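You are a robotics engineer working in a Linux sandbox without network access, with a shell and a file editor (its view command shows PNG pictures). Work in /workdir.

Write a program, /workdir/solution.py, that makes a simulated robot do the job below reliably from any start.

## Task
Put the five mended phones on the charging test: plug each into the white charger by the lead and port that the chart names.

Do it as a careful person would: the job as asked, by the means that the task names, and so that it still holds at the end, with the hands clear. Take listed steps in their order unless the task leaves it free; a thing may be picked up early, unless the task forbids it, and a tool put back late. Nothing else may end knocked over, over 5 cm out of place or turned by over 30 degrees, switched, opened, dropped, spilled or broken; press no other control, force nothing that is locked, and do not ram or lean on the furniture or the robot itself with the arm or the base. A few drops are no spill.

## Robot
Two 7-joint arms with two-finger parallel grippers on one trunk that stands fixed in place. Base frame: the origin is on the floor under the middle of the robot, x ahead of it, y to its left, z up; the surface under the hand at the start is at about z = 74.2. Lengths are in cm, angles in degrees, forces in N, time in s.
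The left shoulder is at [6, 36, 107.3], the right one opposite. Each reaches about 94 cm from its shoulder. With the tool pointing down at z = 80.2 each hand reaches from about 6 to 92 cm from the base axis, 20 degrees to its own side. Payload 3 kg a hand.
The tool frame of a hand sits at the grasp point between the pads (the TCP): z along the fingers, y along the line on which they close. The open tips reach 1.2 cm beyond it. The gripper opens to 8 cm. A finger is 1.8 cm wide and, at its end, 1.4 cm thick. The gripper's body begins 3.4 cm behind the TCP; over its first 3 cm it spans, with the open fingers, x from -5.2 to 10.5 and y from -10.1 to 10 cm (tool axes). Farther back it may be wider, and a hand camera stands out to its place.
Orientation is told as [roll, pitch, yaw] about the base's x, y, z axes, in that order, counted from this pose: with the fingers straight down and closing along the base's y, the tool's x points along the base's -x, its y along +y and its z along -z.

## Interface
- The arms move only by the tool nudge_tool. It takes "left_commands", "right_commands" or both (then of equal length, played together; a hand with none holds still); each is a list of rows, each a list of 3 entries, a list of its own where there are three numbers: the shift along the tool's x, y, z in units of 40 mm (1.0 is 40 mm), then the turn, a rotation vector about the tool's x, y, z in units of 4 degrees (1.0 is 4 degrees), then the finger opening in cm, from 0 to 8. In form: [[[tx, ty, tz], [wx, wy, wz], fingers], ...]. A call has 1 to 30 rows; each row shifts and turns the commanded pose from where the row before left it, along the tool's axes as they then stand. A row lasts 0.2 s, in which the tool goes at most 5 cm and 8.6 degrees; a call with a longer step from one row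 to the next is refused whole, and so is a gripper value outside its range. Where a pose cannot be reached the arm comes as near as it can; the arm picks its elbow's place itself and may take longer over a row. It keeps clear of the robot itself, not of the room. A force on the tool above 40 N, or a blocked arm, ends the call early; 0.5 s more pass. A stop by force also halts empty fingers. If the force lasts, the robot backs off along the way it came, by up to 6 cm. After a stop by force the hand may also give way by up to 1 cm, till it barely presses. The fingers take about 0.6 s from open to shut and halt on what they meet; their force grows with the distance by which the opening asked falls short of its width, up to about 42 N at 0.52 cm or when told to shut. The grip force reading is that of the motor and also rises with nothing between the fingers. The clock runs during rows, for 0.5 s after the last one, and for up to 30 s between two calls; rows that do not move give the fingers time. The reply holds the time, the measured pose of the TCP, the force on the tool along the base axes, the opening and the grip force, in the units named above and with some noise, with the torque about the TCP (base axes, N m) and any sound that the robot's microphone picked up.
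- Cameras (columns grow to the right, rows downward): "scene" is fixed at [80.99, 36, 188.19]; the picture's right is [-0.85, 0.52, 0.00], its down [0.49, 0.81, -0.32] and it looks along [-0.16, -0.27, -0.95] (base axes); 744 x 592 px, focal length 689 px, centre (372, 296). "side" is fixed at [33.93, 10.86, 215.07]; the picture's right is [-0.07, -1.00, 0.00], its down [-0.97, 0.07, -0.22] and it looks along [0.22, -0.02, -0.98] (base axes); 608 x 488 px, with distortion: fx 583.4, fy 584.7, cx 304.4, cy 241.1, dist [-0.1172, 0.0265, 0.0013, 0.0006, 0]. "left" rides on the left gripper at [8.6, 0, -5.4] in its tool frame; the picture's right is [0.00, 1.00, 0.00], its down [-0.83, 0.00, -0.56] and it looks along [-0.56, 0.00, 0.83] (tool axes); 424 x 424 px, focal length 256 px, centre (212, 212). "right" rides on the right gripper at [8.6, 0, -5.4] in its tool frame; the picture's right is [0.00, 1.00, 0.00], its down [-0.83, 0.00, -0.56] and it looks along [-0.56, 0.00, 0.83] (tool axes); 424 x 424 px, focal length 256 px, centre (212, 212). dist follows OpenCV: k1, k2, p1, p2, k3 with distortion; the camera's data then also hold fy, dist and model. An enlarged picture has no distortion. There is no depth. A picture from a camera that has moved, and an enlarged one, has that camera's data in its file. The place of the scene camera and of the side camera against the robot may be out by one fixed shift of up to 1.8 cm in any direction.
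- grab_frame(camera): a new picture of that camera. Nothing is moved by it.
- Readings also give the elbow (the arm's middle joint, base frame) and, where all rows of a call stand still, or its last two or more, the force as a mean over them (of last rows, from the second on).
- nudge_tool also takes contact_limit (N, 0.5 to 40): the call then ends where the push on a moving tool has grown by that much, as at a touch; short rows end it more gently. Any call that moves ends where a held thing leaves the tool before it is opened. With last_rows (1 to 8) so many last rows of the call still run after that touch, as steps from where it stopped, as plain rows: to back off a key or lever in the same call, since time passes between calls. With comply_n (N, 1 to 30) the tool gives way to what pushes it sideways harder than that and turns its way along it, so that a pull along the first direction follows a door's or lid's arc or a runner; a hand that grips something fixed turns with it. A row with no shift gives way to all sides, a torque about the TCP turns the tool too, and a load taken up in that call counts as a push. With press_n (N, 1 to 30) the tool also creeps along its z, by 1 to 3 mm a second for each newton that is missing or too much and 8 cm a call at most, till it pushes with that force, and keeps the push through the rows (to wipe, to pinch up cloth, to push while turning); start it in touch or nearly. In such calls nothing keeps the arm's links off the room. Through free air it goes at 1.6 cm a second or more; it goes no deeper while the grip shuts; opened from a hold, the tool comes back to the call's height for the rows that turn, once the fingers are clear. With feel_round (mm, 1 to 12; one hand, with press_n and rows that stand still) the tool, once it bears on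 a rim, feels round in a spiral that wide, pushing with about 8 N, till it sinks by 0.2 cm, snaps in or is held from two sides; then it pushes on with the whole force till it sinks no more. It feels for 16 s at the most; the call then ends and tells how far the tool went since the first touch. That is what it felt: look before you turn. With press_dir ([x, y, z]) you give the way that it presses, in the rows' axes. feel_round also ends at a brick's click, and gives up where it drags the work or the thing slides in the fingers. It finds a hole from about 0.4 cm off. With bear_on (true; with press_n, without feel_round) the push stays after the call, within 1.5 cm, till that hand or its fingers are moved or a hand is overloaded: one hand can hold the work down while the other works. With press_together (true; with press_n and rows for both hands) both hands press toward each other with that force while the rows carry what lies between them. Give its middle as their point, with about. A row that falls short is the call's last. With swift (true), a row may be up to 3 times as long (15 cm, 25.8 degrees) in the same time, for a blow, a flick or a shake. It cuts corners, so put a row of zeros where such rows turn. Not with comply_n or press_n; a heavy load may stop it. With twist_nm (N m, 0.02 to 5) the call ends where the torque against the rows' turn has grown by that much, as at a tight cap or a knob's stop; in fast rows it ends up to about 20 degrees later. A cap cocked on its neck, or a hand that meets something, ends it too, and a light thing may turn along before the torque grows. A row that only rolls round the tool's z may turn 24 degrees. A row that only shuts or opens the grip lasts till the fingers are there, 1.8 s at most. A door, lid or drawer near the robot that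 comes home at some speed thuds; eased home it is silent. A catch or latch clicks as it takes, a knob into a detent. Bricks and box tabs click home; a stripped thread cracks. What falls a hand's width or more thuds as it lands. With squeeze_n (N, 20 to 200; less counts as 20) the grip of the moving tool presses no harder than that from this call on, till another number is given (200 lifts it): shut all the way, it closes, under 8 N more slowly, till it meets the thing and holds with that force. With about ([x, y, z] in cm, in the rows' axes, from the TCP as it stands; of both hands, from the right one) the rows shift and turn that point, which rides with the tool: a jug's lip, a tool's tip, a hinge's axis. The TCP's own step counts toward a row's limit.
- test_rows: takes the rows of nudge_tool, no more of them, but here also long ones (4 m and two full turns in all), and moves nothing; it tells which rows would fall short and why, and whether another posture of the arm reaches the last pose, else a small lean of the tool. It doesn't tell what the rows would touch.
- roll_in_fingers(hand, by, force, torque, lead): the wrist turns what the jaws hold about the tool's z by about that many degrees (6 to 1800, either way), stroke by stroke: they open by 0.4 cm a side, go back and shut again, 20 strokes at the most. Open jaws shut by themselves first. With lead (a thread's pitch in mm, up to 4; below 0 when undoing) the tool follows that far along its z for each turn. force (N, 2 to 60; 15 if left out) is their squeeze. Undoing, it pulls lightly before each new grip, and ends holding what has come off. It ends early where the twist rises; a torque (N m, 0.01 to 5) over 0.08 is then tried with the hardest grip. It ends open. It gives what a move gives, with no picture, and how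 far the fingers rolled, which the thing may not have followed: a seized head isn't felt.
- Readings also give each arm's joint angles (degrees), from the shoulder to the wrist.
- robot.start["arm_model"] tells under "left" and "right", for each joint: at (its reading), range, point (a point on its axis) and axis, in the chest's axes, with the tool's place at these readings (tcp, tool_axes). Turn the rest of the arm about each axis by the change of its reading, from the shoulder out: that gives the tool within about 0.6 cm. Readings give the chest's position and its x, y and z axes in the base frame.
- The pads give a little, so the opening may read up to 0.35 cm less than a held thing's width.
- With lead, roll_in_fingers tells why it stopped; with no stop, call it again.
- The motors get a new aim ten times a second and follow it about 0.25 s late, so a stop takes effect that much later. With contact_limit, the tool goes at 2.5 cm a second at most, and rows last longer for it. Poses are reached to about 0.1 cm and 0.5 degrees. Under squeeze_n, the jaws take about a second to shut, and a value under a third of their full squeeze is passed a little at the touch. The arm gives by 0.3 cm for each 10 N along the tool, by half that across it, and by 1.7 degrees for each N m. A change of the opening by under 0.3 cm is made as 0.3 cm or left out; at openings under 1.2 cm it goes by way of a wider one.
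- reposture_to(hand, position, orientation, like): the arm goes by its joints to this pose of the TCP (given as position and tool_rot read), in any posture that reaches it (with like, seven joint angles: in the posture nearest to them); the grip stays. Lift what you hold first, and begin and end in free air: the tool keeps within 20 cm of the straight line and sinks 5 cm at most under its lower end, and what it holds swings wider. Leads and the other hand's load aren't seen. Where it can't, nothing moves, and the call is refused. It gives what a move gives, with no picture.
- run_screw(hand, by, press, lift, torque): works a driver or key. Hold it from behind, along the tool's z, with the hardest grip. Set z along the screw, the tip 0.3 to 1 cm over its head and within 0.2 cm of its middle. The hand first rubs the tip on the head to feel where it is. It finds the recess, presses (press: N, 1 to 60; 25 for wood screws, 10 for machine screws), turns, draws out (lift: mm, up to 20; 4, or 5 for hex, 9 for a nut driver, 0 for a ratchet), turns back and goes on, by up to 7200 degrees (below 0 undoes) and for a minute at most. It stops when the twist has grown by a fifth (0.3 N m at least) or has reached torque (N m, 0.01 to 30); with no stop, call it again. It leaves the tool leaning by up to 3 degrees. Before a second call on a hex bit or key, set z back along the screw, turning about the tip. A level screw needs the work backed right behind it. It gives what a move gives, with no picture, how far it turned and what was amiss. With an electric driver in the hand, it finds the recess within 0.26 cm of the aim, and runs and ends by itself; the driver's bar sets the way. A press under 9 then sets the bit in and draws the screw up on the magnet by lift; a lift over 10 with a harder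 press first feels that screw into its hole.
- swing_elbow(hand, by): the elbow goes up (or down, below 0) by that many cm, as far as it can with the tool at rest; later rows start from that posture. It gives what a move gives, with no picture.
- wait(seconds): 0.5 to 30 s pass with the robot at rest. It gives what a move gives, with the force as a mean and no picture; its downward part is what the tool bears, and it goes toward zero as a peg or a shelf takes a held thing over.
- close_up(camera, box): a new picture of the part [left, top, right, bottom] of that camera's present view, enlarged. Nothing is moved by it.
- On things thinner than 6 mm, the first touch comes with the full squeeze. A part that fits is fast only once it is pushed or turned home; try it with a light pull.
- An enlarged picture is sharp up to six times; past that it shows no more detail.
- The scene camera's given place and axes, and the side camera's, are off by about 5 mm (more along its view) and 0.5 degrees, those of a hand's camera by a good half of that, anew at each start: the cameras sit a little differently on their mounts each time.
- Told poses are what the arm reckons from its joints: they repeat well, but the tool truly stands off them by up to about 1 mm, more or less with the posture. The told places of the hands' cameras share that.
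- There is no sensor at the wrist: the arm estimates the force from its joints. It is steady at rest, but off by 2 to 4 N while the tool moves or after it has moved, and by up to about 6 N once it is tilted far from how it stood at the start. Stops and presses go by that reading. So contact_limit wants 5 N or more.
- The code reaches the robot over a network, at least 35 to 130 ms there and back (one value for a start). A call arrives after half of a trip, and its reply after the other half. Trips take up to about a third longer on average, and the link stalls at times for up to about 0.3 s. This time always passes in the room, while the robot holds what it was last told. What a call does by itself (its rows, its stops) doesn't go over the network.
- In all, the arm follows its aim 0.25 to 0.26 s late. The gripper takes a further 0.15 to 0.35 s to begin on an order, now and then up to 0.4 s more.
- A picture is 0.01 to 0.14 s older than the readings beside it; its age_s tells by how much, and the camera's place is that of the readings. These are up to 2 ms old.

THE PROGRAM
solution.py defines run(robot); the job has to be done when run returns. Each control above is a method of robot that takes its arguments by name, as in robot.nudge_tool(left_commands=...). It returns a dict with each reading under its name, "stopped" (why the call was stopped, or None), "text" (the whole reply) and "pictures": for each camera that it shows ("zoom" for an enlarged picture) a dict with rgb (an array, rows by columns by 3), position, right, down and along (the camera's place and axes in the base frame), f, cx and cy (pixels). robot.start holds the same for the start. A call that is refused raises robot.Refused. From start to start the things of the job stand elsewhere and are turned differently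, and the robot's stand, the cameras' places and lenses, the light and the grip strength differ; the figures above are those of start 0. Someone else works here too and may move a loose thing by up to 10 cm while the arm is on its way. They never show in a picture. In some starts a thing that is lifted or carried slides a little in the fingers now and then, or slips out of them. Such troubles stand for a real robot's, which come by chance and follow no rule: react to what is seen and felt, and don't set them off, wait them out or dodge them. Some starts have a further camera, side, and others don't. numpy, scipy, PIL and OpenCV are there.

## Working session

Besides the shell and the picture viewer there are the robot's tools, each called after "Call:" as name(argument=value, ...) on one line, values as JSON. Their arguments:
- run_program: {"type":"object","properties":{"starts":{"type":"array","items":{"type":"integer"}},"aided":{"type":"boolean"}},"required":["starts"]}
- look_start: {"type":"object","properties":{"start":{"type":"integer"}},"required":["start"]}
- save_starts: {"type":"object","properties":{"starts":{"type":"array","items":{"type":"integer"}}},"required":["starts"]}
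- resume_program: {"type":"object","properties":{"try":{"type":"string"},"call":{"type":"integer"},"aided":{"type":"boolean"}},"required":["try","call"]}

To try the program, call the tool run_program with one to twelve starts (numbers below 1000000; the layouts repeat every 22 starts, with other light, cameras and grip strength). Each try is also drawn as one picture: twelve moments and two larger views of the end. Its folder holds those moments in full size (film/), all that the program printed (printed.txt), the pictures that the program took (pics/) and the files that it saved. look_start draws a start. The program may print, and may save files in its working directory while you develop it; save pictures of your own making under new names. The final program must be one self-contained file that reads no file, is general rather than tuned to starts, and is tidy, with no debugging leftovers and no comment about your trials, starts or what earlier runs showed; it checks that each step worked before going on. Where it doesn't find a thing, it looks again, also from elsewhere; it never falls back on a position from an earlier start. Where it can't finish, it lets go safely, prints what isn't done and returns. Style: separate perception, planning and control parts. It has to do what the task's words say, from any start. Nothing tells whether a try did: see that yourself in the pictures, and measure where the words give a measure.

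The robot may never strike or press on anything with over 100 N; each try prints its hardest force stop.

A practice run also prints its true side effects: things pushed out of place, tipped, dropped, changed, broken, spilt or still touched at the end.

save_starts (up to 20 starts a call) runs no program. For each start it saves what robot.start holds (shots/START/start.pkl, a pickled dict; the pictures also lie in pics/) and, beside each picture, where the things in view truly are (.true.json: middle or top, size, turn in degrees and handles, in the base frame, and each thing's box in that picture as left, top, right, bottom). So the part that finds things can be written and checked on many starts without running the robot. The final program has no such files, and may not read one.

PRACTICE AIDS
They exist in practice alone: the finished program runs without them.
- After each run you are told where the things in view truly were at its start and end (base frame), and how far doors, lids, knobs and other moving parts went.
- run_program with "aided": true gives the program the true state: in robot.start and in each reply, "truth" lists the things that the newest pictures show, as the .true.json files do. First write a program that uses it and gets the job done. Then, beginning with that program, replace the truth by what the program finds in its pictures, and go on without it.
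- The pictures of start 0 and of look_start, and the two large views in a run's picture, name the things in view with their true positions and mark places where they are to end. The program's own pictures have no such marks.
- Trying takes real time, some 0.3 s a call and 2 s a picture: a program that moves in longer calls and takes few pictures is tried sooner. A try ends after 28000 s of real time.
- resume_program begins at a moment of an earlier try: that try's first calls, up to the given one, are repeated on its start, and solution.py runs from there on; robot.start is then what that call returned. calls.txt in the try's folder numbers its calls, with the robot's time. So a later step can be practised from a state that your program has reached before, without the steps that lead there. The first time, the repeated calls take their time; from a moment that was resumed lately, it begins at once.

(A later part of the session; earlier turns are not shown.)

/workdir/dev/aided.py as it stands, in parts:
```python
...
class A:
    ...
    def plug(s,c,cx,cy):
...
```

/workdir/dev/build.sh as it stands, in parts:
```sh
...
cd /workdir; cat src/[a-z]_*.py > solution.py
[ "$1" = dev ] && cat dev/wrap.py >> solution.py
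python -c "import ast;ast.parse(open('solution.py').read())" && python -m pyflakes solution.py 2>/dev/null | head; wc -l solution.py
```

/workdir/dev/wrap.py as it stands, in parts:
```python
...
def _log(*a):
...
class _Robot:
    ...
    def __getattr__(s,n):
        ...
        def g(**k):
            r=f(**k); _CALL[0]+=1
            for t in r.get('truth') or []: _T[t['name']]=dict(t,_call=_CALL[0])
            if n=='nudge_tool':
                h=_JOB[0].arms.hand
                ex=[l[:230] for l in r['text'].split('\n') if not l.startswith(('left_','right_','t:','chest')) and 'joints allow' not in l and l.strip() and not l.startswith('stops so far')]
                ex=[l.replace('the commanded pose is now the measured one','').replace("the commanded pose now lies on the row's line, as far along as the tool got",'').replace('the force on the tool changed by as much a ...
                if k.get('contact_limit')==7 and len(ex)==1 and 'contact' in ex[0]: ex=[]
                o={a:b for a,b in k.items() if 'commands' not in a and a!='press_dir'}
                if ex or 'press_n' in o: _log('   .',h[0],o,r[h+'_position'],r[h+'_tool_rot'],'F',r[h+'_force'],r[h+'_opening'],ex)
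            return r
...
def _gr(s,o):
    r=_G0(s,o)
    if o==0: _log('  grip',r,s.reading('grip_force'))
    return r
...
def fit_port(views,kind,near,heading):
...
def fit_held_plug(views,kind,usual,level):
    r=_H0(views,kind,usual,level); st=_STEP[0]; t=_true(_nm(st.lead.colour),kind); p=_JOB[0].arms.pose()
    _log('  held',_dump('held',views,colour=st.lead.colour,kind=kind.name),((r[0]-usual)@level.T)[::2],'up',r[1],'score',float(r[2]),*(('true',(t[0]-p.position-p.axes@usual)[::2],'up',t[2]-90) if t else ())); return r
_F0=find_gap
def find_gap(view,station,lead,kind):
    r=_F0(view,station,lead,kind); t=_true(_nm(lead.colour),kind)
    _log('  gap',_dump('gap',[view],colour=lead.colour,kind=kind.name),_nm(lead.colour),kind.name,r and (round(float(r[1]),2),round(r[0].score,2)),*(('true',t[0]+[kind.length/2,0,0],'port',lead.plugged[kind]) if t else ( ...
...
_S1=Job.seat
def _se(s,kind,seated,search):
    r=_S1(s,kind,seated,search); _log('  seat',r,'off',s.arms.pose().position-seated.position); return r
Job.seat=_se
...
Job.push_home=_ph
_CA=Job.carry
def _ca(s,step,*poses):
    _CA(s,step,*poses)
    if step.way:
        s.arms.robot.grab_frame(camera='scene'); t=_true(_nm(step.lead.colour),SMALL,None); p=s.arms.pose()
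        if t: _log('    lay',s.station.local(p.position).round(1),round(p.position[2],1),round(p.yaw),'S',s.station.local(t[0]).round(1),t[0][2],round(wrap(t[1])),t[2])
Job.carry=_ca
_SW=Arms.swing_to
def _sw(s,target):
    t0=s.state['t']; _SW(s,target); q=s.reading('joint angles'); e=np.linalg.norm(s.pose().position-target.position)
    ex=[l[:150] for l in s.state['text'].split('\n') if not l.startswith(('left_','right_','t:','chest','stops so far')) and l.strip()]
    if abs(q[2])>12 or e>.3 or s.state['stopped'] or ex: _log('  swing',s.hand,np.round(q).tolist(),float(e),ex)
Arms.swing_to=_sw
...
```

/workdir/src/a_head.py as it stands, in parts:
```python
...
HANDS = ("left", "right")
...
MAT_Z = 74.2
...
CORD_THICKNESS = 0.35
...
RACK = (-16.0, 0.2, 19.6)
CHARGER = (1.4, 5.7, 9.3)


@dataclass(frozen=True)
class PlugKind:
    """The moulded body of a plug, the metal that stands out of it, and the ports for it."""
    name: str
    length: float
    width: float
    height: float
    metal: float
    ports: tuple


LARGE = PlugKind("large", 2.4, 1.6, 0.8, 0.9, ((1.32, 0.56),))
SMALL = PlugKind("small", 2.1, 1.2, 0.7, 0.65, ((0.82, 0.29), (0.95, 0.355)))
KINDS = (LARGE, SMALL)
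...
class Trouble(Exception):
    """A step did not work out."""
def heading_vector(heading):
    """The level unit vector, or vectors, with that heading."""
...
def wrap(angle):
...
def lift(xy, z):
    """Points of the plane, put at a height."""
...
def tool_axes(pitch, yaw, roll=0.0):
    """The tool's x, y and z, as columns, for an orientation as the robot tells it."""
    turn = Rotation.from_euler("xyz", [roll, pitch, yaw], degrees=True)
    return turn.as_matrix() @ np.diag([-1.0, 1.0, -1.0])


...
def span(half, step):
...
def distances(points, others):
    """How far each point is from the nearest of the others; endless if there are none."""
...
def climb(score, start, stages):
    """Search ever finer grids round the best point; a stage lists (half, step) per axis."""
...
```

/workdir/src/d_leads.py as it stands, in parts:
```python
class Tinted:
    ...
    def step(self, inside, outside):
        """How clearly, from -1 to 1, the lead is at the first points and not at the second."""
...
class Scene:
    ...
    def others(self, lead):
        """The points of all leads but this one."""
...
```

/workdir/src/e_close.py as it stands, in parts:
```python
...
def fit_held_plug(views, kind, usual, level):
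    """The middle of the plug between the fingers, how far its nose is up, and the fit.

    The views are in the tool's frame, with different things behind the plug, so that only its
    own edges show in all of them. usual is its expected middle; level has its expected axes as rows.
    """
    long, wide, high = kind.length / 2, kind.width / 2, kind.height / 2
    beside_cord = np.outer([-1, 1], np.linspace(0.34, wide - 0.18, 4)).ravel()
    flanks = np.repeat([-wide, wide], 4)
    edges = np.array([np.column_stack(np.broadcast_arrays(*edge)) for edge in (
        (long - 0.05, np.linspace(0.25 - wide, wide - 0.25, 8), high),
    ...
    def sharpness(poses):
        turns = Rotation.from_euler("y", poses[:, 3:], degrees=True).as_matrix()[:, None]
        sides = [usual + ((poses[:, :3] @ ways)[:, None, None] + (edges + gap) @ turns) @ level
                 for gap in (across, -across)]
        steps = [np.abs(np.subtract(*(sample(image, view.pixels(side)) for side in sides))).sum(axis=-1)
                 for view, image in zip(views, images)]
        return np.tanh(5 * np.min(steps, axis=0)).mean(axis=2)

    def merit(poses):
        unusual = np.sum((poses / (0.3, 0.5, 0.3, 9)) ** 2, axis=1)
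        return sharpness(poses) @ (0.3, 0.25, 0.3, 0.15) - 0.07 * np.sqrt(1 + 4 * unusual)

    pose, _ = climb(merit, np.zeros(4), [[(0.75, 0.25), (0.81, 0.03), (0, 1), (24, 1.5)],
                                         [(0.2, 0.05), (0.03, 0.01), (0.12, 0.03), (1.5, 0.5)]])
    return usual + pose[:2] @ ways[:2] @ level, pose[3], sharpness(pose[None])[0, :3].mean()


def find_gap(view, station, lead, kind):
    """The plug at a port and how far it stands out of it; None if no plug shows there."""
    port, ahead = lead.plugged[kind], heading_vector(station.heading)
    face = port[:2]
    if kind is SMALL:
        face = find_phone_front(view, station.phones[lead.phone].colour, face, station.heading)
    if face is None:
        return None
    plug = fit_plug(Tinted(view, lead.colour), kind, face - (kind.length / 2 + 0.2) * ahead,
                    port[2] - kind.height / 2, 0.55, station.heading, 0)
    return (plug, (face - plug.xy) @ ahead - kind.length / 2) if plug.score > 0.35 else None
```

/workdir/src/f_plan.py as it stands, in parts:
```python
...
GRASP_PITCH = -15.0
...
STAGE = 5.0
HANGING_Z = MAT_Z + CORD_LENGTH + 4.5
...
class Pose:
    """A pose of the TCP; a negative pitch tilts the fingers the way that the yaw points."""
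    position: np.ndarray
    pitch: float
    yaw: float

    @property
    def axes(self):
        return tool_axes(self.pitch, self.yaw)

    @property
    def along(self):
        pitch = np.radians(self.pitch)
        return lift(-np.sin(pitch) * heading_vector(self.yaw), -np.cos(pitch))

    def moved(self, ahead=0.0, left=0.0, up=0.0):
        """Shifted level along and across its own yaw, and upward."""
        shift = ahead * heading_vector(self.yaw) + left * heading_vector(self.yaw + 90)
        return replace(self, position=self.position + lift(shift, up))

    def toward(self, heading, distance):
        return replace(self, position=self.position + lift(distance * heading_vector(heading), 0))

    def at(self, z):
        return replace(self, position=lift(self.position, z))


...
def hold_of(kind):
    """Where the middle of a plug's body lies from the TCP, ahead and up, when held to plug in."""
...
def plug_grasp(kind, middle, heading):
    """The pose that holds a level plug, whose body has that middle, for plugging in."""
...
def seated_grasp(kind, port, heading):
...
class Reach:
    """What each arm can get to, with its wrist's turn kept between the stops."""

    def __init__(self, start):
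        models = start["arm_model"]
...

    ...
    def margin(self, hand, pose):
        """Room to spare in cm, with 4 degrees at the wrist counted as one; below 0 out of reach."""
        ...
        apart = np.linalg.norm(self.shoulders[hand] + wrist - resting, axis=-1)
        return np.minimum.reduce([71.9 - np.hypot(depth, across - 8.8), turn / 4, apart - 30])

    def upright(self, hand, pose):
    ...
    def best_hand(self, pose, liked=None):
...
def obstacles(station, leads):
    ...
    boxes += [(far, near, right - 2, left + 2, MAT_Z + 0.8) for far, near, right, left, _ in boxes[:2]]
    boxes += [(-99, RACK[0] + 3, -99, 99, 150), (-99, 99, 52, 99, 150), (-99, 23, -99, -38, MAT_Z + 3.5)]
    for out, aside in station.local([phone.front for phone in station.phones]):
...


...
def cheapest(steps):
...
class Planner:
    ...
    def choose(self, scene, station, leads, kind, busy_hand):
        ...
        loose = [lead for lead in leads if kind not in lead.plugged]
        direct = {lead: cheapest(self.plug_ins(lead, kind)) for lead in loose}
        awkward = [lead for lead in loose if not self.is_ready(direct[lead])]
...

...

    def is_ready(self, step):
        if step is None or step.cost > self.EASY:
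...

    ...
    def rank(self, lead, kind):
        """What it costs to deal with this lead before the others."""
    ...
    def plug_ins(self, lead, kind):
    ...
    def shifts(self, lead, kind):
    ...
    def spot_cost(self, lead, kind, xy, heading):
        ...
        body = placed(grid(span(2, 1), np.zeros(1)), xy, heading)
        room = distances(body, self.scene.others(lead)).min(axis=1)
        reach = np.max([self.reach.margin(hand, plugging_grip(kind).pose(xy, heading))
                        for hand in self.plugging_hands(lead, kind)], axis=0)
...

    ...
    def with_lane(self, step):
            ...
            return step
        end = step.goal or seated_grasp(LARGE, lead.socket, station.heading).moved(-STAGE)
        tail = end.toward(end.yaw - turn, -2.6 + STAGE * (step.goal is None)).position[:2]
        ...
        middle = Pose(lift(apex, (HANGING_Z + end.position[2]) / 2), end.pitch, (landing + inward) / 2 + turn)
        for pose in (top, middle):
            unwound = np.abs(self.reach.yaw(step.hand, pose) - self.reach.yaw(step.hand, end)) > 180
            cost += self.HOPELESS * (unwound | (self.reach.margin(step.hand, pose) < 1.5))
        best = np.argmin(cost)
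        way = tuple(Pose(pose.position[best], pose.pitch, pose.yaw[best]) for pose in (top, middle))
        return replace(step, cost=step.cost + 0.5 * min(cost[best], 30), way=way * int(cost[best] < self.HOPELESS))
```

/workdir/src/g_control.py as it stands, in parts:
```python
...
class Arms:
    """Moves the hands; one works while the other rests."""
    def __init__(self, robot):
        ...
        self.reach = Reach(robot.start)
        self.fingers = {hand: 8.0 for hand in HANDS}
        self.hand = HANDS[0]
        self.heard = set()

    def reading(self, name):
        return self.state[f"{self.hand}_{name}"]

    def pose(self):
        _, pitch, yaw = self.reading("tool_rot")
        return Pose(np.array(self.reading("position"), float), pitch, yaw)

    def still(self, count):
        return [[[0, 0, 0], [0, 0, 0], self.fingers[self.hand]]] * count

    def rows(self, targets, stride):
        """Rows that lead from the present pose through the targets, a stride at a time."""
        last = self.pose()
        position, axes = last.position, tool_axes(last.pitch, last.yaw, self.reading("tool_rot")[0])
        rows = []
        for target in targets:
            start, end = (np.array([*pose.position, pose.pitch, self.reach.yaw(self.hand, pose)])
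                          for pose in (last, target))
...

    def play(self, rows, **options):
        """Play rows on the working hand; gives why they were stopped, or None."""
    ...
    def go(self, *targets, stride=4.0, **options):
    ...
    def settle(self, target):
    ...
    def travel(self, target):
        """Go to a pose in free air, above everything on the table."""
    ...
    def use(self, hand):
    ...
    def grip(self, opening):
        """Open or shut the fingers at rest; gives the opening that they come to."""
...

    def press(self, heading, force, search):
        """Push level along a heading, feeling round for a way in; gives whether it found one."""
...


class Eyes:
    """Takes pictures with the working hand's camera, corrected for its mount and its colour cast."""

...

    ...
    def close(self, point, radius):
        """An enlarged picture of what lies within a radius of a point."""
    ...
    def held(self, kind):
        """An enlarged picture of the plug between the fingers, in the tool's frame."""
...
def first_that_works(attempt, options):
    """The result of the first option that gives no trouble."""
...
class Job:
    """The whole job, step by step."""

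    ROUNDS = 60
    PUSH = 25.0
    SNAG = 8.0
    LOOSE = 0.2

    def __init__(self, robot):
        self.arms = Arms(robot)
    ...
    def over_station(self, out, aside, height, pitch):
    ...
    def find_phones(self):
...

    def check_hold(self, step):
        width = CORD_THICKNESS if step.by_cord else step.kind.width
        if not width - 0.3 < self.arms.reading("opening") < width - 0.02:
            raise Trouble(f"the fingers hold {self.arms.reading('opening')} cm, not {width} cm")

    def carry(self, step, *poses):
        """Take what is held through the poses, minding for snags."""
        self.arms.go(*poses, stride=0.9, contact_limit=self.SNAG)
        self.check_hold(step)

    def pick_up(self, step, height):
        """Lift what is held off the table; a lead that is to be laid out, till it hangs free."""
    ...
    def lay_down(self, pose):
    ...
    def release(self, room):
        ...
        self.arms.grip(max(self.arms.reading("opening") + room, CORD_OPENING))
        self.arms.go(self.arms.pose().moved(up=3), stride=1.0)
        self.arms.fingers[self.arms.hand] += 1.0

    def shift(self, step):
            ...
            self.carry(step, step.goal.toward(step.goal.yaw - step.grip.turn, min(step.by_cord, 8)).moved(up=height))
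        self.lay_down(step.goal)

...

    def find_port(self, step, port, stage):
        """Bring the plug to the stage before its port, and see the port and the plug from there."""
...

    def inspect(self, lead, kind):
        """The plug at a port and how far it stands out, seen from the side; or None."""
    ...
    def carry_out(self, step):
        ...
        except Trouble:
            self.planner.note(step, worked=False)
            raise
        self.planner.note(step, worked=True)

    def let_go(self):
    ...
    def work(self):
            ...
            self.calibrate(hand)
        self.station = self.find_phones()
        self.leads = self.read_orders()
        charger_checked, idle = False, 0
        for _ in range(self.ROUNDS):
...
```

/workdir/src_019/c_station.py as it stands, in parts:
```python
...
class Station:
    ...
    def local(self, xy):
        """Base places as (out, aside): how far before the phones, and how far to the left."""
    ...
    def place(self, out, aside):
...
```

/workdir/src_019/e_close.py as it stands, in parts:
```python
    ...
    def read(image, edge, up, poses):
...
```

```bash
cd /workdir; rm -rf src_019 runs/*/pics; cp -r src src_020; python - <<'E'
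import re
def sub(f,a,b):
    s=open(f).read(); assert s.count(a)==1,(f,a,s.count(a)); open(f,'w').write(s.replace(a,b))
def cut(f,a,b,new):
    s=open(f).read(); i=s.index(a); j=s.index(b,i); open(f,'w').write(s[:i]+new+s[j:])
H,E_,F,G='src/a_head.py','src/e_close.py','src/f_plan.py','src/g_control.py'
sub(H,'''    """The tool's x, y and z, as columns, for an orientation as the robot tells it."""
    turn = Rotation.from_euler("xyz", [roll, pitch, yaw], degrees=True)''','''    """The tool's x, y and z, as columns; the roll is about the level line that the yaw points along."""
    turn = Rotation.from_euler("yxz", [pitch, roll, yaw], degrees=True)''')
sub(H,'''CHARGER = (1.4, 5.7, 9.3)
''','''CHARGER = (1.4, 5.7, 9.3)
LEFT_WALL = 55.0
''')
# in-hand fit with roll
sub(E_,'''    """The middle of the plug between the fingers, how far its nose is up, and the fit.
''','''    """The middle of the plug between the fingers, the pitch and roll that would level it, and the fit.
''')
sub(E_,'Rotation.from_euler("y", poses[:, 3:], degrees=True)','Rotation.from_euler("yx", poses[:, 3:], degrees=True)')
cut(E_,'    def merit(poses):','def find_gap','''    def merit(poses):
        unusual = np.sum((poses / (0.3, 0.5, 0.3, 9, 12)) ** 2, axis=1)
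        return sharpness(poses) @ (0.3, 0.25, 0.3, 0.15) - 0.07 * np.sqrt(1 + 4 * unusual)

    stages = [[(0.75, 0.25), (0.81, 0.03), (0, 1), (27, 1.5), (0, 1)],
              [(0.2, 0.05), (0.03, 0.01), (0.12, 0.03), (1.5, 0.5), (4, 2)]]
    fits = []
    for roll in sorted(span(28, 7), key=abs):
        fits.append(climb(merit, [0, 0, 0, 0, roll], stages))
        if fits[0][1] > 0.8:
            break
    pose, _ = max(fits, key=lambda fit: fit[1])
    return usual + pose[:2] @ ways[:2] @ level, pose[3:], sharpness(pose[None])[0, :3].mean()


''')
# pose with roll
sub(F,'''    yaw: float

    @property
    def axes(self):
        return tool_axes(self.pitch, self.yaw)
''','''    yaw: float
    roll: float = 0.0

    @property
    def axes(self):
        return tool_axes(self.pitch, self.yaw, self.roll)
''')
sub(F,'''    """What each arm can get to, with its wrist's turn kept between the stops."""
''','''    """What each arm can get to, with its wrist's turn between the stops and its elbow off the wall."""

    UPPER_ARM, FOREARM, WRIST_OFFSET, HAND, ELBOW_RADIUS = 32.65, 39.25, 8.8, 20.7, 11.5
''')
sub(F,'''for hand in HANDS}

    def wrist(self, hand, pose):
        return pose.position - 20.7 * pose.along - self.shoulders[hand]
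''','''for hand in HANDS}
        self.wall = self.shoulders["left"][1] + 18

    def wrist(self, hand, pose):
        return pose.position - self.HAND * pose.along - self.shoulders[hand]

    def elbow_room(self, hand, pose):
        """How far the elbow, which leans back when the hand is high and near, keeps from the left wall."""
        ahead, left, up = np.moveaxis(self.wrist(hand, pose), -1, 0)
        level = np.hypot(ahead, left)
        stretch = np.hypot(level - self.WRIST_OFFSET, up)
        cosine = (stretch ** 2 + self.UPPER_ARM ** 2 - self.FOREARM ** 2) / (2 * self.UPPER_ARM * stretch)
        lean = self.UPPER_ARM * np.cos(np.arcsin(up / stretch) + np.arccos(np.clip(cosine, -1, 1)))
        return self.wall - self.ELBOW_RADIUS - self.shoulders[hand][1] - lean * np.clip(2 * left / level, -1, 1)
''')
sub(F,'''        return np.minimum.reduce([71.9 - np.hypot(depth, across - 8.8), turn / 4, apart - 30])
''','''        slack = self.UPPER_ARM + self.FOREARM - np.hypot(depth, across - self.WRIST_OFFSET)
        return np.minimum.reduce([slack, turn / 4, apart - 30, self.elbow_room(hand, pose)])
''')
sub(F,'(-99, 99, 52, 99, 150), (-99, 23, -99, -38, MAT_Z + 3.5)]','(-99, 99, LEFT_WALL - 3, 99, 150),\n              (-99, 23, -99, -38, MAT_Z + 3.5)]')
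cut(F,'        direct = {lead: cheapest(self.plug_ins','    def is_ready','''        direct = {lead: self.plug_ins(lead, kind) for lead in loose}
        awkward = [lead for lead in loose if not self.is_ready(cheapest(direct[lead]))]
        steps = [step for lead in awkward for step in self.shifts(lead, kind)]
        for lead in loose:
            too_soon = kind is SMALL and any(other is not lead for other in awkward)
            steps += [replace(step, cost=step.cost + 35 * too_soon) for step in direct[lead]]
        ranks = {lead: self.rank(lead, kind) for lead in loose}
        return cheapest(replace(step, cost=step.cost + ranks[step.lead]) for step in map(self.with_lane, steps))

    def note(self, step, badly_placed):
        self.tried.append((step.lead, step.kind, step.goal is None))
        if badly_placed:
            self.failed.append(step.xy)

''')
sub(F,'''        room = distances(body, self.scene.others(lead)).min(axis=1)
''','''        twin = self.scene.plugs.get((lead, SMALL)) if kind is LARGE else None
        around = [self.scene.others(lead), *(twin.ahead(distance) for distance in span(3, 1) if twin)]
        room = distances(body, np.vstack(around)).min(axis=1)
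''')
cut(F,'''        return None



    def with_lane''','        end = step.goal or','''        return None

    def with_lane(self, step):
        """The step with a way down that lays the hanging lead out, its small plug in the open."""
        lead, station, turn = step.lead, self.station, step.grip.turn
        if lead.plugged:
            return step
        dragged = replace(step, cost=step.cost + 15)
        if step.by_cord > 4.5 or self.reach.margin(step.hand, step.grasp.at(HANGING_Z + 5.5)) < 1.5:
            return dragged
''')
sub(F,'''        for pose in (top, middle):
            unwound''','''        for pose in (top.moved(up=4), top, middle):
            unwound''')
cut(F,'''        best = np.argmin(cost)''','''way=way * int(cost[best] < self.HOPELESS))''','''        best = np.argmin(cost)
        if cost[best] >= self.HOPELESS:
            return dragged
        way = tuple(Pose(pose.position[best], pose.pitch, pose.yaw[best]) for pose in (top, middle))
        return replace(step, cost=step.cost + 0.5 * min(cost[best], 28), @@''')
sub(F,'@@way=way * int(cost[best] < self.HOPELESS))','way=way)')
# control
cut(G,'    def pose(self):','    def still','''    def pose(self):
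        pitch, roll, yaw = Rotation.from_euler("xyz", self.reading("tool_rot"), True).as_euler("yxz", True)
        return Pose(np.array(self.reading("position"), float), pitch, yaw, roll)

''')
sub(G,'''last.position, tool_axes(last.pitch, last.yaw, self.reading("tool_rot")[0])''','last.position, last.axes')
sub(G,'self.reach.yaw(self.hand, pose)])','self.reach.yaw(self.hand, pose), pose.roll])')
cut(G,'    def press(self','class Eyes','''    def push(self, target, force):
        """Go slowly toward a pose till that force is met, and ease off; gives how far short it stays."""
        stride = max(np.linalg.norm(target.position - self.pose().position) / 28, 0.06)
        if not self.play(self.rows([target], stride) + self.still(1), contact_limit=force):
            strain = (self.pose().position - target.position) @ self.pose().axes
            self.play([[(strain / 4).tolist(), [0, 0, 0], self.fingers[self.hand]], *self.still(1)])
        return (target.position - self.pose().position)[:2] @ heading_vector(target.yaw)


''')
sub(G,'''    PUSH = 25.0
    SNAG = 8.0
    LOOSE = 0.2
''','''    SNAG = 8.0
    LOOSE = 0.3
    AIMS = ((0, 0), (0, 0.14), (0, -0.14), (0.14, 0), (-0.14, 0))
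''')
sub(H,'''    ports: tuple

''','''    push: float
    ports: tuple

''')
sub(H,'"""The moulded body of a plug, the metal that stands out of it, and the ports for it."""','"""The moulded body of a plug, the metal that stands out of it, the push it takes (N), and its ports."""')
sub(H,'0.8, 0.9, ((1.32','0.8, 0.9, 24.0, ((1.32'); sub(H,'0.7, 0.65, ((0.82','0.7, 0.65, 21.0, ((0.82')
cut(G,'    def check_hold','    def carry(','''    def check_hold(self, step):
        """A plug that is only to be laid elsewhere may be held by its flat sides too."""
        least, most = (step.kind.height if step.goal else step.kind.width) - 0.3, step.kind.width + 0.1
        if step.by_cord:
            least, most = 0.05, CORD_THICKNESS - 0.02
        if not least < self.arms.reading("opening") < most:
            raise Trouble(f"the fingers do not hold the lead properly: {self.arms.reading('opening')} cm")

''')
sub(G,'''        self.arms.go(self.arms.pose().moved(up=3), stride=1.0)
''','''        up, right = 3 * heading_vector(self.arms.pose().roll)
        self.arms.go(self.arms.pose().moved(0, -right, up), stride=1.0)
''')
cut(G,'        if step.way:\n            self.carry(step, step.goal.moved(up=2))','        self.lay_down(step.goal)','''        beyond = step.goal.toward(step.goal.yaw - step.grip.turn, min(step.by_cord, 8))
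        self.carry(step, beyond.moved(up=2 + 1.5 * step.by_cord if step.way else height))
''')
cut(G,'    def find_port(','    def inspect(','''    def find_port(self, step):
        """See the port from beside it and from the stage before it, and the plug on the way there."""
        kind, heading = step.kind, self.station.heading
        near = step.lead.port(kind, self.station)
        inward = -1 if self.station.local(near)[1] > 0 else 1

        def stage(port):
            return seated_grasp(kind, port, heading).moved(-STAGE)

        def attempt(side):
            self.carry(step, stage(near).moved(*side))
            beside, port = self.eyes.close(near, 3.0), near
            self.carry(step, stage(near).moved(-2, up=3))
            from_above = self.eyes.held(kind)
            for _ in range(2):
                self.carry(step, stage(port))
                before, (port, score) = port, fit_port([self.eyes.close(port, 2.2), beside], kind, near, heading)
                if abs(self.station.local(port)[1] - self.station.local(before)[1]) < 0.2:
                    break
            if score < 0.6:
                raise Trouble("the port does not show")
            return port, [from_above, self.eyes.held(kind)]

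        return first_that_works(attempt, [(2, 6.5 * inward, 4), (2, 3.5 * inward, 7), (0, -6 * inward, 4)])

    def measure(self, step):
        """See the port and the held plug; gives the port and the pose that seats the plug."""
        port, views = self.find_port(step)
        level, (ahead, up) = tool_axes(GRASP_PITCH, 0.0), hold_of(step.kind)
        held, (pitch, roll), score = fit_held_plug(views, step.kind, np.array([ahead, 0, up]) @ level, level)
        if score < 0.3 or not -16 < pitch < 20 or abs(roll) > 22:
            raise Trouble("the plug sits badly in the fingers")
        inside = Pose(port, GRASP_PITCH + pitch, self.station.heading, roll).moved(-step.kind.length / 2)
        return port, replace(inside, position=inside.position - inside.axes @ held)

    def seat(self, kind, seated):
        """Push the plug straight at the port, then at places just round it; gives whether it snapped in."""
        arms, overrun = self.arms, 1.2
        arms.heard.discard("snap")
        for left, up in self.AIMS:
            aim = seated.moved(0, left, up)
            before = aim.moved(-kind.metal - 0.5)
            arms.go(before, stride=0.5)
            arms.settle(before)
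            short = arms.push(aim.moved(overrun), kind.push) - overrun
            if "snap" not in arms.heard and short < kind.metal - 0.15:
                arms.push(aim.moved(overrun), kind.push + 5)
            if "snap" in arms.heard:
                return True
            arms.go(arms.pose().moved(min(short - kind.metal, 0) - 0.5), stride=0.3)
        return False

    def drive_home(self, kind):
        """Push a plug that is in its port on, till it goes no farther."""
        for _ in range(3):
            if self.arms.push(self.arms.pose().moved(1.5), kind.push) > 1.4:
                return

    def plug_in(self, step):
        arms, kind = self.arms, step.kind
        self.pick_up(step, 9.0)
        if kind is SMALL:
            aside = np.mean([self.station.local(place)[1] for place in (step.lead.port(kind, self.station), step.xy)])
            self.carry(step, self.over_station(15, 0.7 * aside, 16, GRASP_PITCH))
        for _ in range(3):
            port, seated = self.measure(step)
            near = seated.moved(-kind.metal - 1.1)
            arms.go(arms.pose().moved(up=1.0), near.moved(up=1.0), near, stride=1.0)
            if self.seat(kind, seated):
                step.lead.plugged[kind] = port
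                self.drive_home(kind)
                self.release(0.72)
                return
            self.check_hold(step)
            arms.go(near.moved(-0.5), near.moved(-2.5, up=2), stride=0.5)
        raise Trouble("the plug does not go in")

    def push_home(self, lead, plug):
        """Grasp a plug that stands out of its port and push it the rest of the way."""
        arms, kind = self.arms, plug.kind
        grasp = plug_grasp(kind, lift(plug.xy, lead.plugged[kind][2]), self.station.heading)
        arms.use(self.reach.best_hand(grasp, arms.hand))
        arms.fingers[arms.hand] = kind.width + 0.65
        arms.travel(grasp.moved(up=3))
        arms.go(grasp, stride=0.4, contact_limit=8)
        if abs(arms.grip(0.0) - kind.width) < 0.3:
            self.drive_home(kind)
        self.release(0.72)

''')
sub(G,'''            self.planner.note(step, worked=False)
            raise
        self.planner.note(step, worked=True)
''','''            slipped = self.taken_from is not None and self.arms.reading("opening") < 0.05
            self.planner.note(step, badly_placed=not slipped)
            raise
        self.planner.note(step, badly_placed=False)
''')
sub(G,'''        self.station = self.find_phones()
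''','''        self.station = self.find_phones()
        self.reach.wall = self.station.place(0.0, LEFT_WALL)[1]
''')
W='dev/wrap.py'
cut(W,'_CA=Job.carry','_SW=Arms.swing_to','')
sub(W,"if abs(q[2])>12 or e>.3 or s.state['stopped'] or ex:","if abs(q[2])>35 or e>.5 or s.state['stopped'] or [l for l in ex if 'leant' in l or 'heard' in l]:")
sub(W,"if o==0: _log('  grip'","if o==0 and s.pose().position[2]<90: _log('  grip'")
sub(W,"not l.startswith('stops so far')]\n                ex=[l.replace","not l.startswith(('stops so far','hardest press'))]\n                ex=[l.replace")
sub(W,"if ex or 'press_n' in o:","if ex or k.get('contact_limit',0)>15:")
sub(W,"'up',r[1],'score'","'up',r[1][0],'roll',r[1][1],'score'")
sub(W,'''def _se(s,kind,seated,search):
    r=_S1(s,kind,seated,search); _log('  seat',r,'off',s.arms.pose().position-seated.position); return r''','''_PU=Arms.push; _PS=[]
def _pu(s,target,force):
    r=_PU(s,target,force); _PS.append(f"{r:.2f}"+'s'*('snap' in s.heard)+'~'*(not s.state['stopped'])); return r
Arms.push=_pu
_DH=Job.drive_home
def _dh(s,kind):
    _PS.clear(); _DH(s,kind); _log('  home',' '.join(_PS),s.arms.pose().position)
Job.drive_home=_dh
def _se(s,kind,seated):
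    _PS.clear(); r=_S1(s,kind,seated); _log('  seat',r,'off',s.arms.pose().position-seated.position,'pushes',' '.join(_PS)); return r''')
sub(W,"if ex or k.get('contact_limit',0)>15:","if k.get('contact_limit',0)>15: ex=[l for l in ex if 'contact' not in l and l!='heard: snap']\n                if ex:")
E
dev/build.sh dev; cat dev/t_held.py
```

```text
1904 solution.py
exec(open('/workdir/dev/lib.py').read())
level=tool_axes(GRASP_PITCH,0.); ims=[]
for pat in sys.argv[1:]:
  for f in sorted(glob.glob(f'/workdir/runs/{pat}/d*_held.pkl')):
    run=f.split('/')[-2]; n=int(f.split('/')[-1][1:4]); d=dump(run,n); k=d['kind']; h=d['hand']; st=d['state']
    r,p,y=st[h+'_tool_rot']; ax=tool_axes(p,y,r); pos=np.array(st[h+'_position'])
    vs=d['views']
    if np.abs(vs[0].position).max()>20: vs=[View(v.rgb,(v.position-pos)@ax,CAMERA_AXES,v.focal,v.centre) for v in vs]
    a,u=hold_of(k); us=np.array([a,0,u])@level
    t0=time.time(); m,up,sc=fit_held_plug(vs,k,us,level)
    name=nm(d['colour']); T=[t for n_,t in d['truth'].items() if name in n_ and 'plug' in n_ and ('large' in n_)==(k is LARGE)][0]
    fl=abs(wrap(T['yaw']+90))>90; tu=T["tilt"]-90
    tm=(np.array(T['centre'])-k.metal/2*np.array([1,0,np.sin(np.radians(tu))])-pos)@ax
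    e=(m-tm)@level.T; nose=e[2]+np.radians(up-tu)*(k.length/2+k.metal); pr=((us-tm)@level.T)[2]-np.radians(tu)*(k.length/2+k.metal)
    print(run,n,name[:3],k.name[0],'fit',((m-us)@level.T).round(2)[::2],'up',up,'true up',tu,'sc %.2f'%sc,'err x %.2f nose z %.2f | prior %.2f'%(e[0],nose,pr),'***' if abs(nose)>.28 or abs(up-tu)>4 else '')
```

```bash
cd /workdir; sed -i 's/m,up,sc=fit_held_plug(vs,k,us,level)/m,(up,ro),sc=fit_held_plug(vs,k,us,level)/; s/,.up.,up,.true up./,"up",up,"roll",ro,"%.1fs"%(time.time()-t0),"true up"/' dev/t_held.py; python dev/t_held.py '020*' | cut -c4-140 | grep -v -E "roll -?[02].0 0...s.*sc (0.9[5-9]|1.00) [^*]*$"
```

```text
_start0 6 yel l fit [0.03 0.08] up -1.5 roll 0.0 0.5s true up -1 sc 0.99 err x -0.06 nose z -0.09 | prior -0.12 
_start0 10 red l fit [-0.01 -0.04] up -1.0 roll 2.0 0.4s true up 0 sc 0.96 err x -0.03 nose z -0.04 | prior 0.04 
_start0 12 red l fit [ 0.03 -0.06] up 2.5 roll -2.0 0.4s true up 3 sc 0.96 err x 0.01 nose z 0.02 | prior -0.01 
_start0 16 gre l fit [-0.02 -0.05] up -0.5 roll 0.0 0.4s true up 0 sc 0.92 err x -0.09 nose z -0.06 | prior 0.01 
_start0 20 blu l fit [-0.   -0.01] up -1.0 roll 0.0 0.4s true up 0 sc 0.97 err x -0.17 nose z -0.05 | prior -0.00 
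_start0 24 whi l fit [-0.01 -0.03] up -1.5 roll -2.0 3.3s true up 0 sc 0.89 err x -0.11 nose z -0.11 | prior -0.02 
_start0 33 gre s fit [-0.02 -0.05] up 1.5 roll 0.0 0.3s true up 1 sc 0.92 err x 0.02 nose z -0.06 | prior -0.05 
_start0 35 gre s fit [-0.16 -0.  ] up 6.0 roll 0.0 3.4s true up 7 sc 0.71 err x -0.19 nose z 0.01 | prior -0.17 
_start0 37 gre s fit [-0.12 -0.02] up 9.0 roll 0.0 0.3s true up 10 sc 0.99 err x -0.08 nose z -0.00 | prior -0.25 
_start0 41 whi s fit [-0.01 -0.02] up -0.5 roll 0.0 0.3s true up 0 sc 0.99 err x -0.09 nose z -0.02 | prior 0.02 
_start0 45 blu s fit [-0.   -0.01] up -0.5 roll -2.0 0.3s true up 0 sc 0.97 err x -0.13 nose z -0.03 | prior -0.01 
_start0 49 red s fit [-0.03 -0.08] up 1.0 roll -2.0 0.3s true up 2 sc 0.94 err x -0.08 nose z -0.05 | prior 0.01 
_start0 53 yel s fit [-0.02 -0.18] up 0.5 roll 0.0 0.4s true up 0 sc 0.98 err x -0.27 nose z 0.13 | prior 0.30 
_start25 6 yel l fit [0.03 0.08] up -7.5 roll 0.0 0.4s true up -7 sc 0.98 err x 0.09 nose z -0.07 | prior 0.12 
_start25 12 blu l fit [0.09 0.1 ] up -7.5 roll 0.0 0.4s true up -7 sc 0.98 err x 0.03 nose z -0.07 | prior 0.10 
_start25 18 red l fit [-0.06 -0.01] up -1.0 roll 0.0 0.4s true up 0 sc 0.96 err x -0.08 nose z 0.02 | prior 0.07 
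_start25 24 whi l fit [0.13 0.07] up -1.5 roll 0.0 3.4s true up -1 sc 0.76 err x -0.08 nose z -0.02 | prior -0.03 
_start27 4 yel l fit [-0.02 -0.05] up -1.5 roll 0.0 0.4s true up 0 sc 0.99 err x -0.05 nose z -0.07 | prior 0.03 
_start27 8 whi l fit [ 0.08 -0.08] up -1.5 roll 3.0 3.1s true up 0 sc 0.81 err x 0.01 nose z 0.06 | prior 0.19 
_start27 14 gre l fit [ 0.04 -0.04] up -1.5 roll -2.0 0.3s true up 0 sc 0.95 err x -0.06 nose z 0.02 | prior 0.11 
_start27 18 red l fit [ 0.04 -0.03] up -1.0 roll 0.0 0.3s true up 0 sc 0.99 err x -0.09 nose z 0.00 | prior 0.07 
_start27 40 blu l fit [0.06 0.15] up -1.5 roll 0.0 0.4s true up 0 sc 0.97 err x 0.08 nose z 0.00 | prior -0.09 
_start27 49 blu s fit [-0.04 -0.1 ] up 0.0 roll 2.0 0.3s true up 0 sc 0.99 err x 0.01 nose z 0.05 | prior 0.15 
_start27 53 red s fit [-0.02 -0.05] up 0.0 roll -2.0 0.4s true up 0 sc 0.96 err x 0.02 nose z -0.03 | prior 0.02 
_start27 59 gre s fit [0.03 0.08] up -0.5 roll 2.0 0.3s true up 1 sc 0.96 err x -0.37 nose z 0.08 | prior 0.01 
_start27 63 whi s fit [-0.   -0.01] up -0.5 roll 2.0 0.3s true up 0 sc 0.99 err x -0.11 nose z 0.01 | prior 0.03 
_start27 67 yel s fit [ 0.05 -0.01] up -0.5 roll 0.0 0.4s true up 0 sc 0.99 err x -0.14 nose z 0.04 | prior 0.07 
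_start39 6 yel l fit [0.01 0.03] up -5.5 roll 0.0 0.3s true up -5 sc 0.98 err x 0.12 nose z -0.11 | prior 0.06 
_start39 10 red l fit [ 0.02 -0.08] up -2.0 roll 0.0 0.3s true up 0 sc 0.97 err x -0.04 nose z -0.02 | prior 0.14 
_start39 16 whi l fit [-0.1  -0.11] up 0.0 roll -2.0 3.2s true up 1 sc 0.85 err x 0.15 nose z -0.09 | prior 0.02 
_start39 22 blu l fit [0.01 0.03] up -5.0 roll 0.0 0.3s true up -4 sc 0.96 err x 0.08 nose z -0.11 | prior 0.04 
_start39 32 gre l fit [-0.03 -0.07] up -0.5 roll 0.0 0.4s true up 0 sc 0.96 err x 0.05 nose z -0.06 | prior 0.03 
_start39 43 gre s fit [0.01 0.15] up 0.0 roll 11.0 3.2s true up -1 sc 0.95 err x 0.17 nose z -0.08 | prior -0.23 
_start39 45 gre s fit [0.01 0.29] up 15.0 roll 5.0 3.5s true up 12 sc 0.97 err x 0.29 nose z -0.07 | prior -0.80 
_start39 51 blu s fit [0.01 0.03] up 0.0 roll -2.0 0.4s true up 0 sc 0.98 err x -0.15 nose z 0.01 | prior -0.02 
_start39 55 whi s fit [0. 0.] up 0.0 roll 0.0 0.4s true up 0 sc 0.99 err x -0.04 nose z 0.08 | prior 0.08 
_start39 57 whi s fit [0.13 0.45] up -3.5 roll 4.0 3.5s true up 11 sc 0.91 err x 0.09 nose z -0.10 | prior -0.45 ***
_start39 59 whi s fit [0.22 0.42] up 1.5 roll 3.0 3.3s true up 21 sc 0.87 err x 0.35 nose z -0.39 | prior -0.85 ***
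_start39 63 red s fit [-0.01 -0.03] up -1.5 roll 0.0 0.4s true up -2 sc 0.98 err x 0.13 nose z -0.00 | prior 0.07 
_start39 67 yel s fit [-0.03 -0.2 ] up 0.5 roll 0.0 0.4s true up 0 sc 0.99 err x -0.08 nose z 0.12 | prior 0.31 
_start39 69 yel s fit [-0.15  0.02] up 14.5 roll 0.0 3.3s true up 16 sc 0.99 err x -0.04 nose z -0.09 | prior -0.54 
_start39 77 whi s fit [-0.06 -0.01] up -0.5 roll 0.0 3.6s true up -35 sc 0.85 err x 0.17 nose z 0.36 | prior 0.38 ***
```

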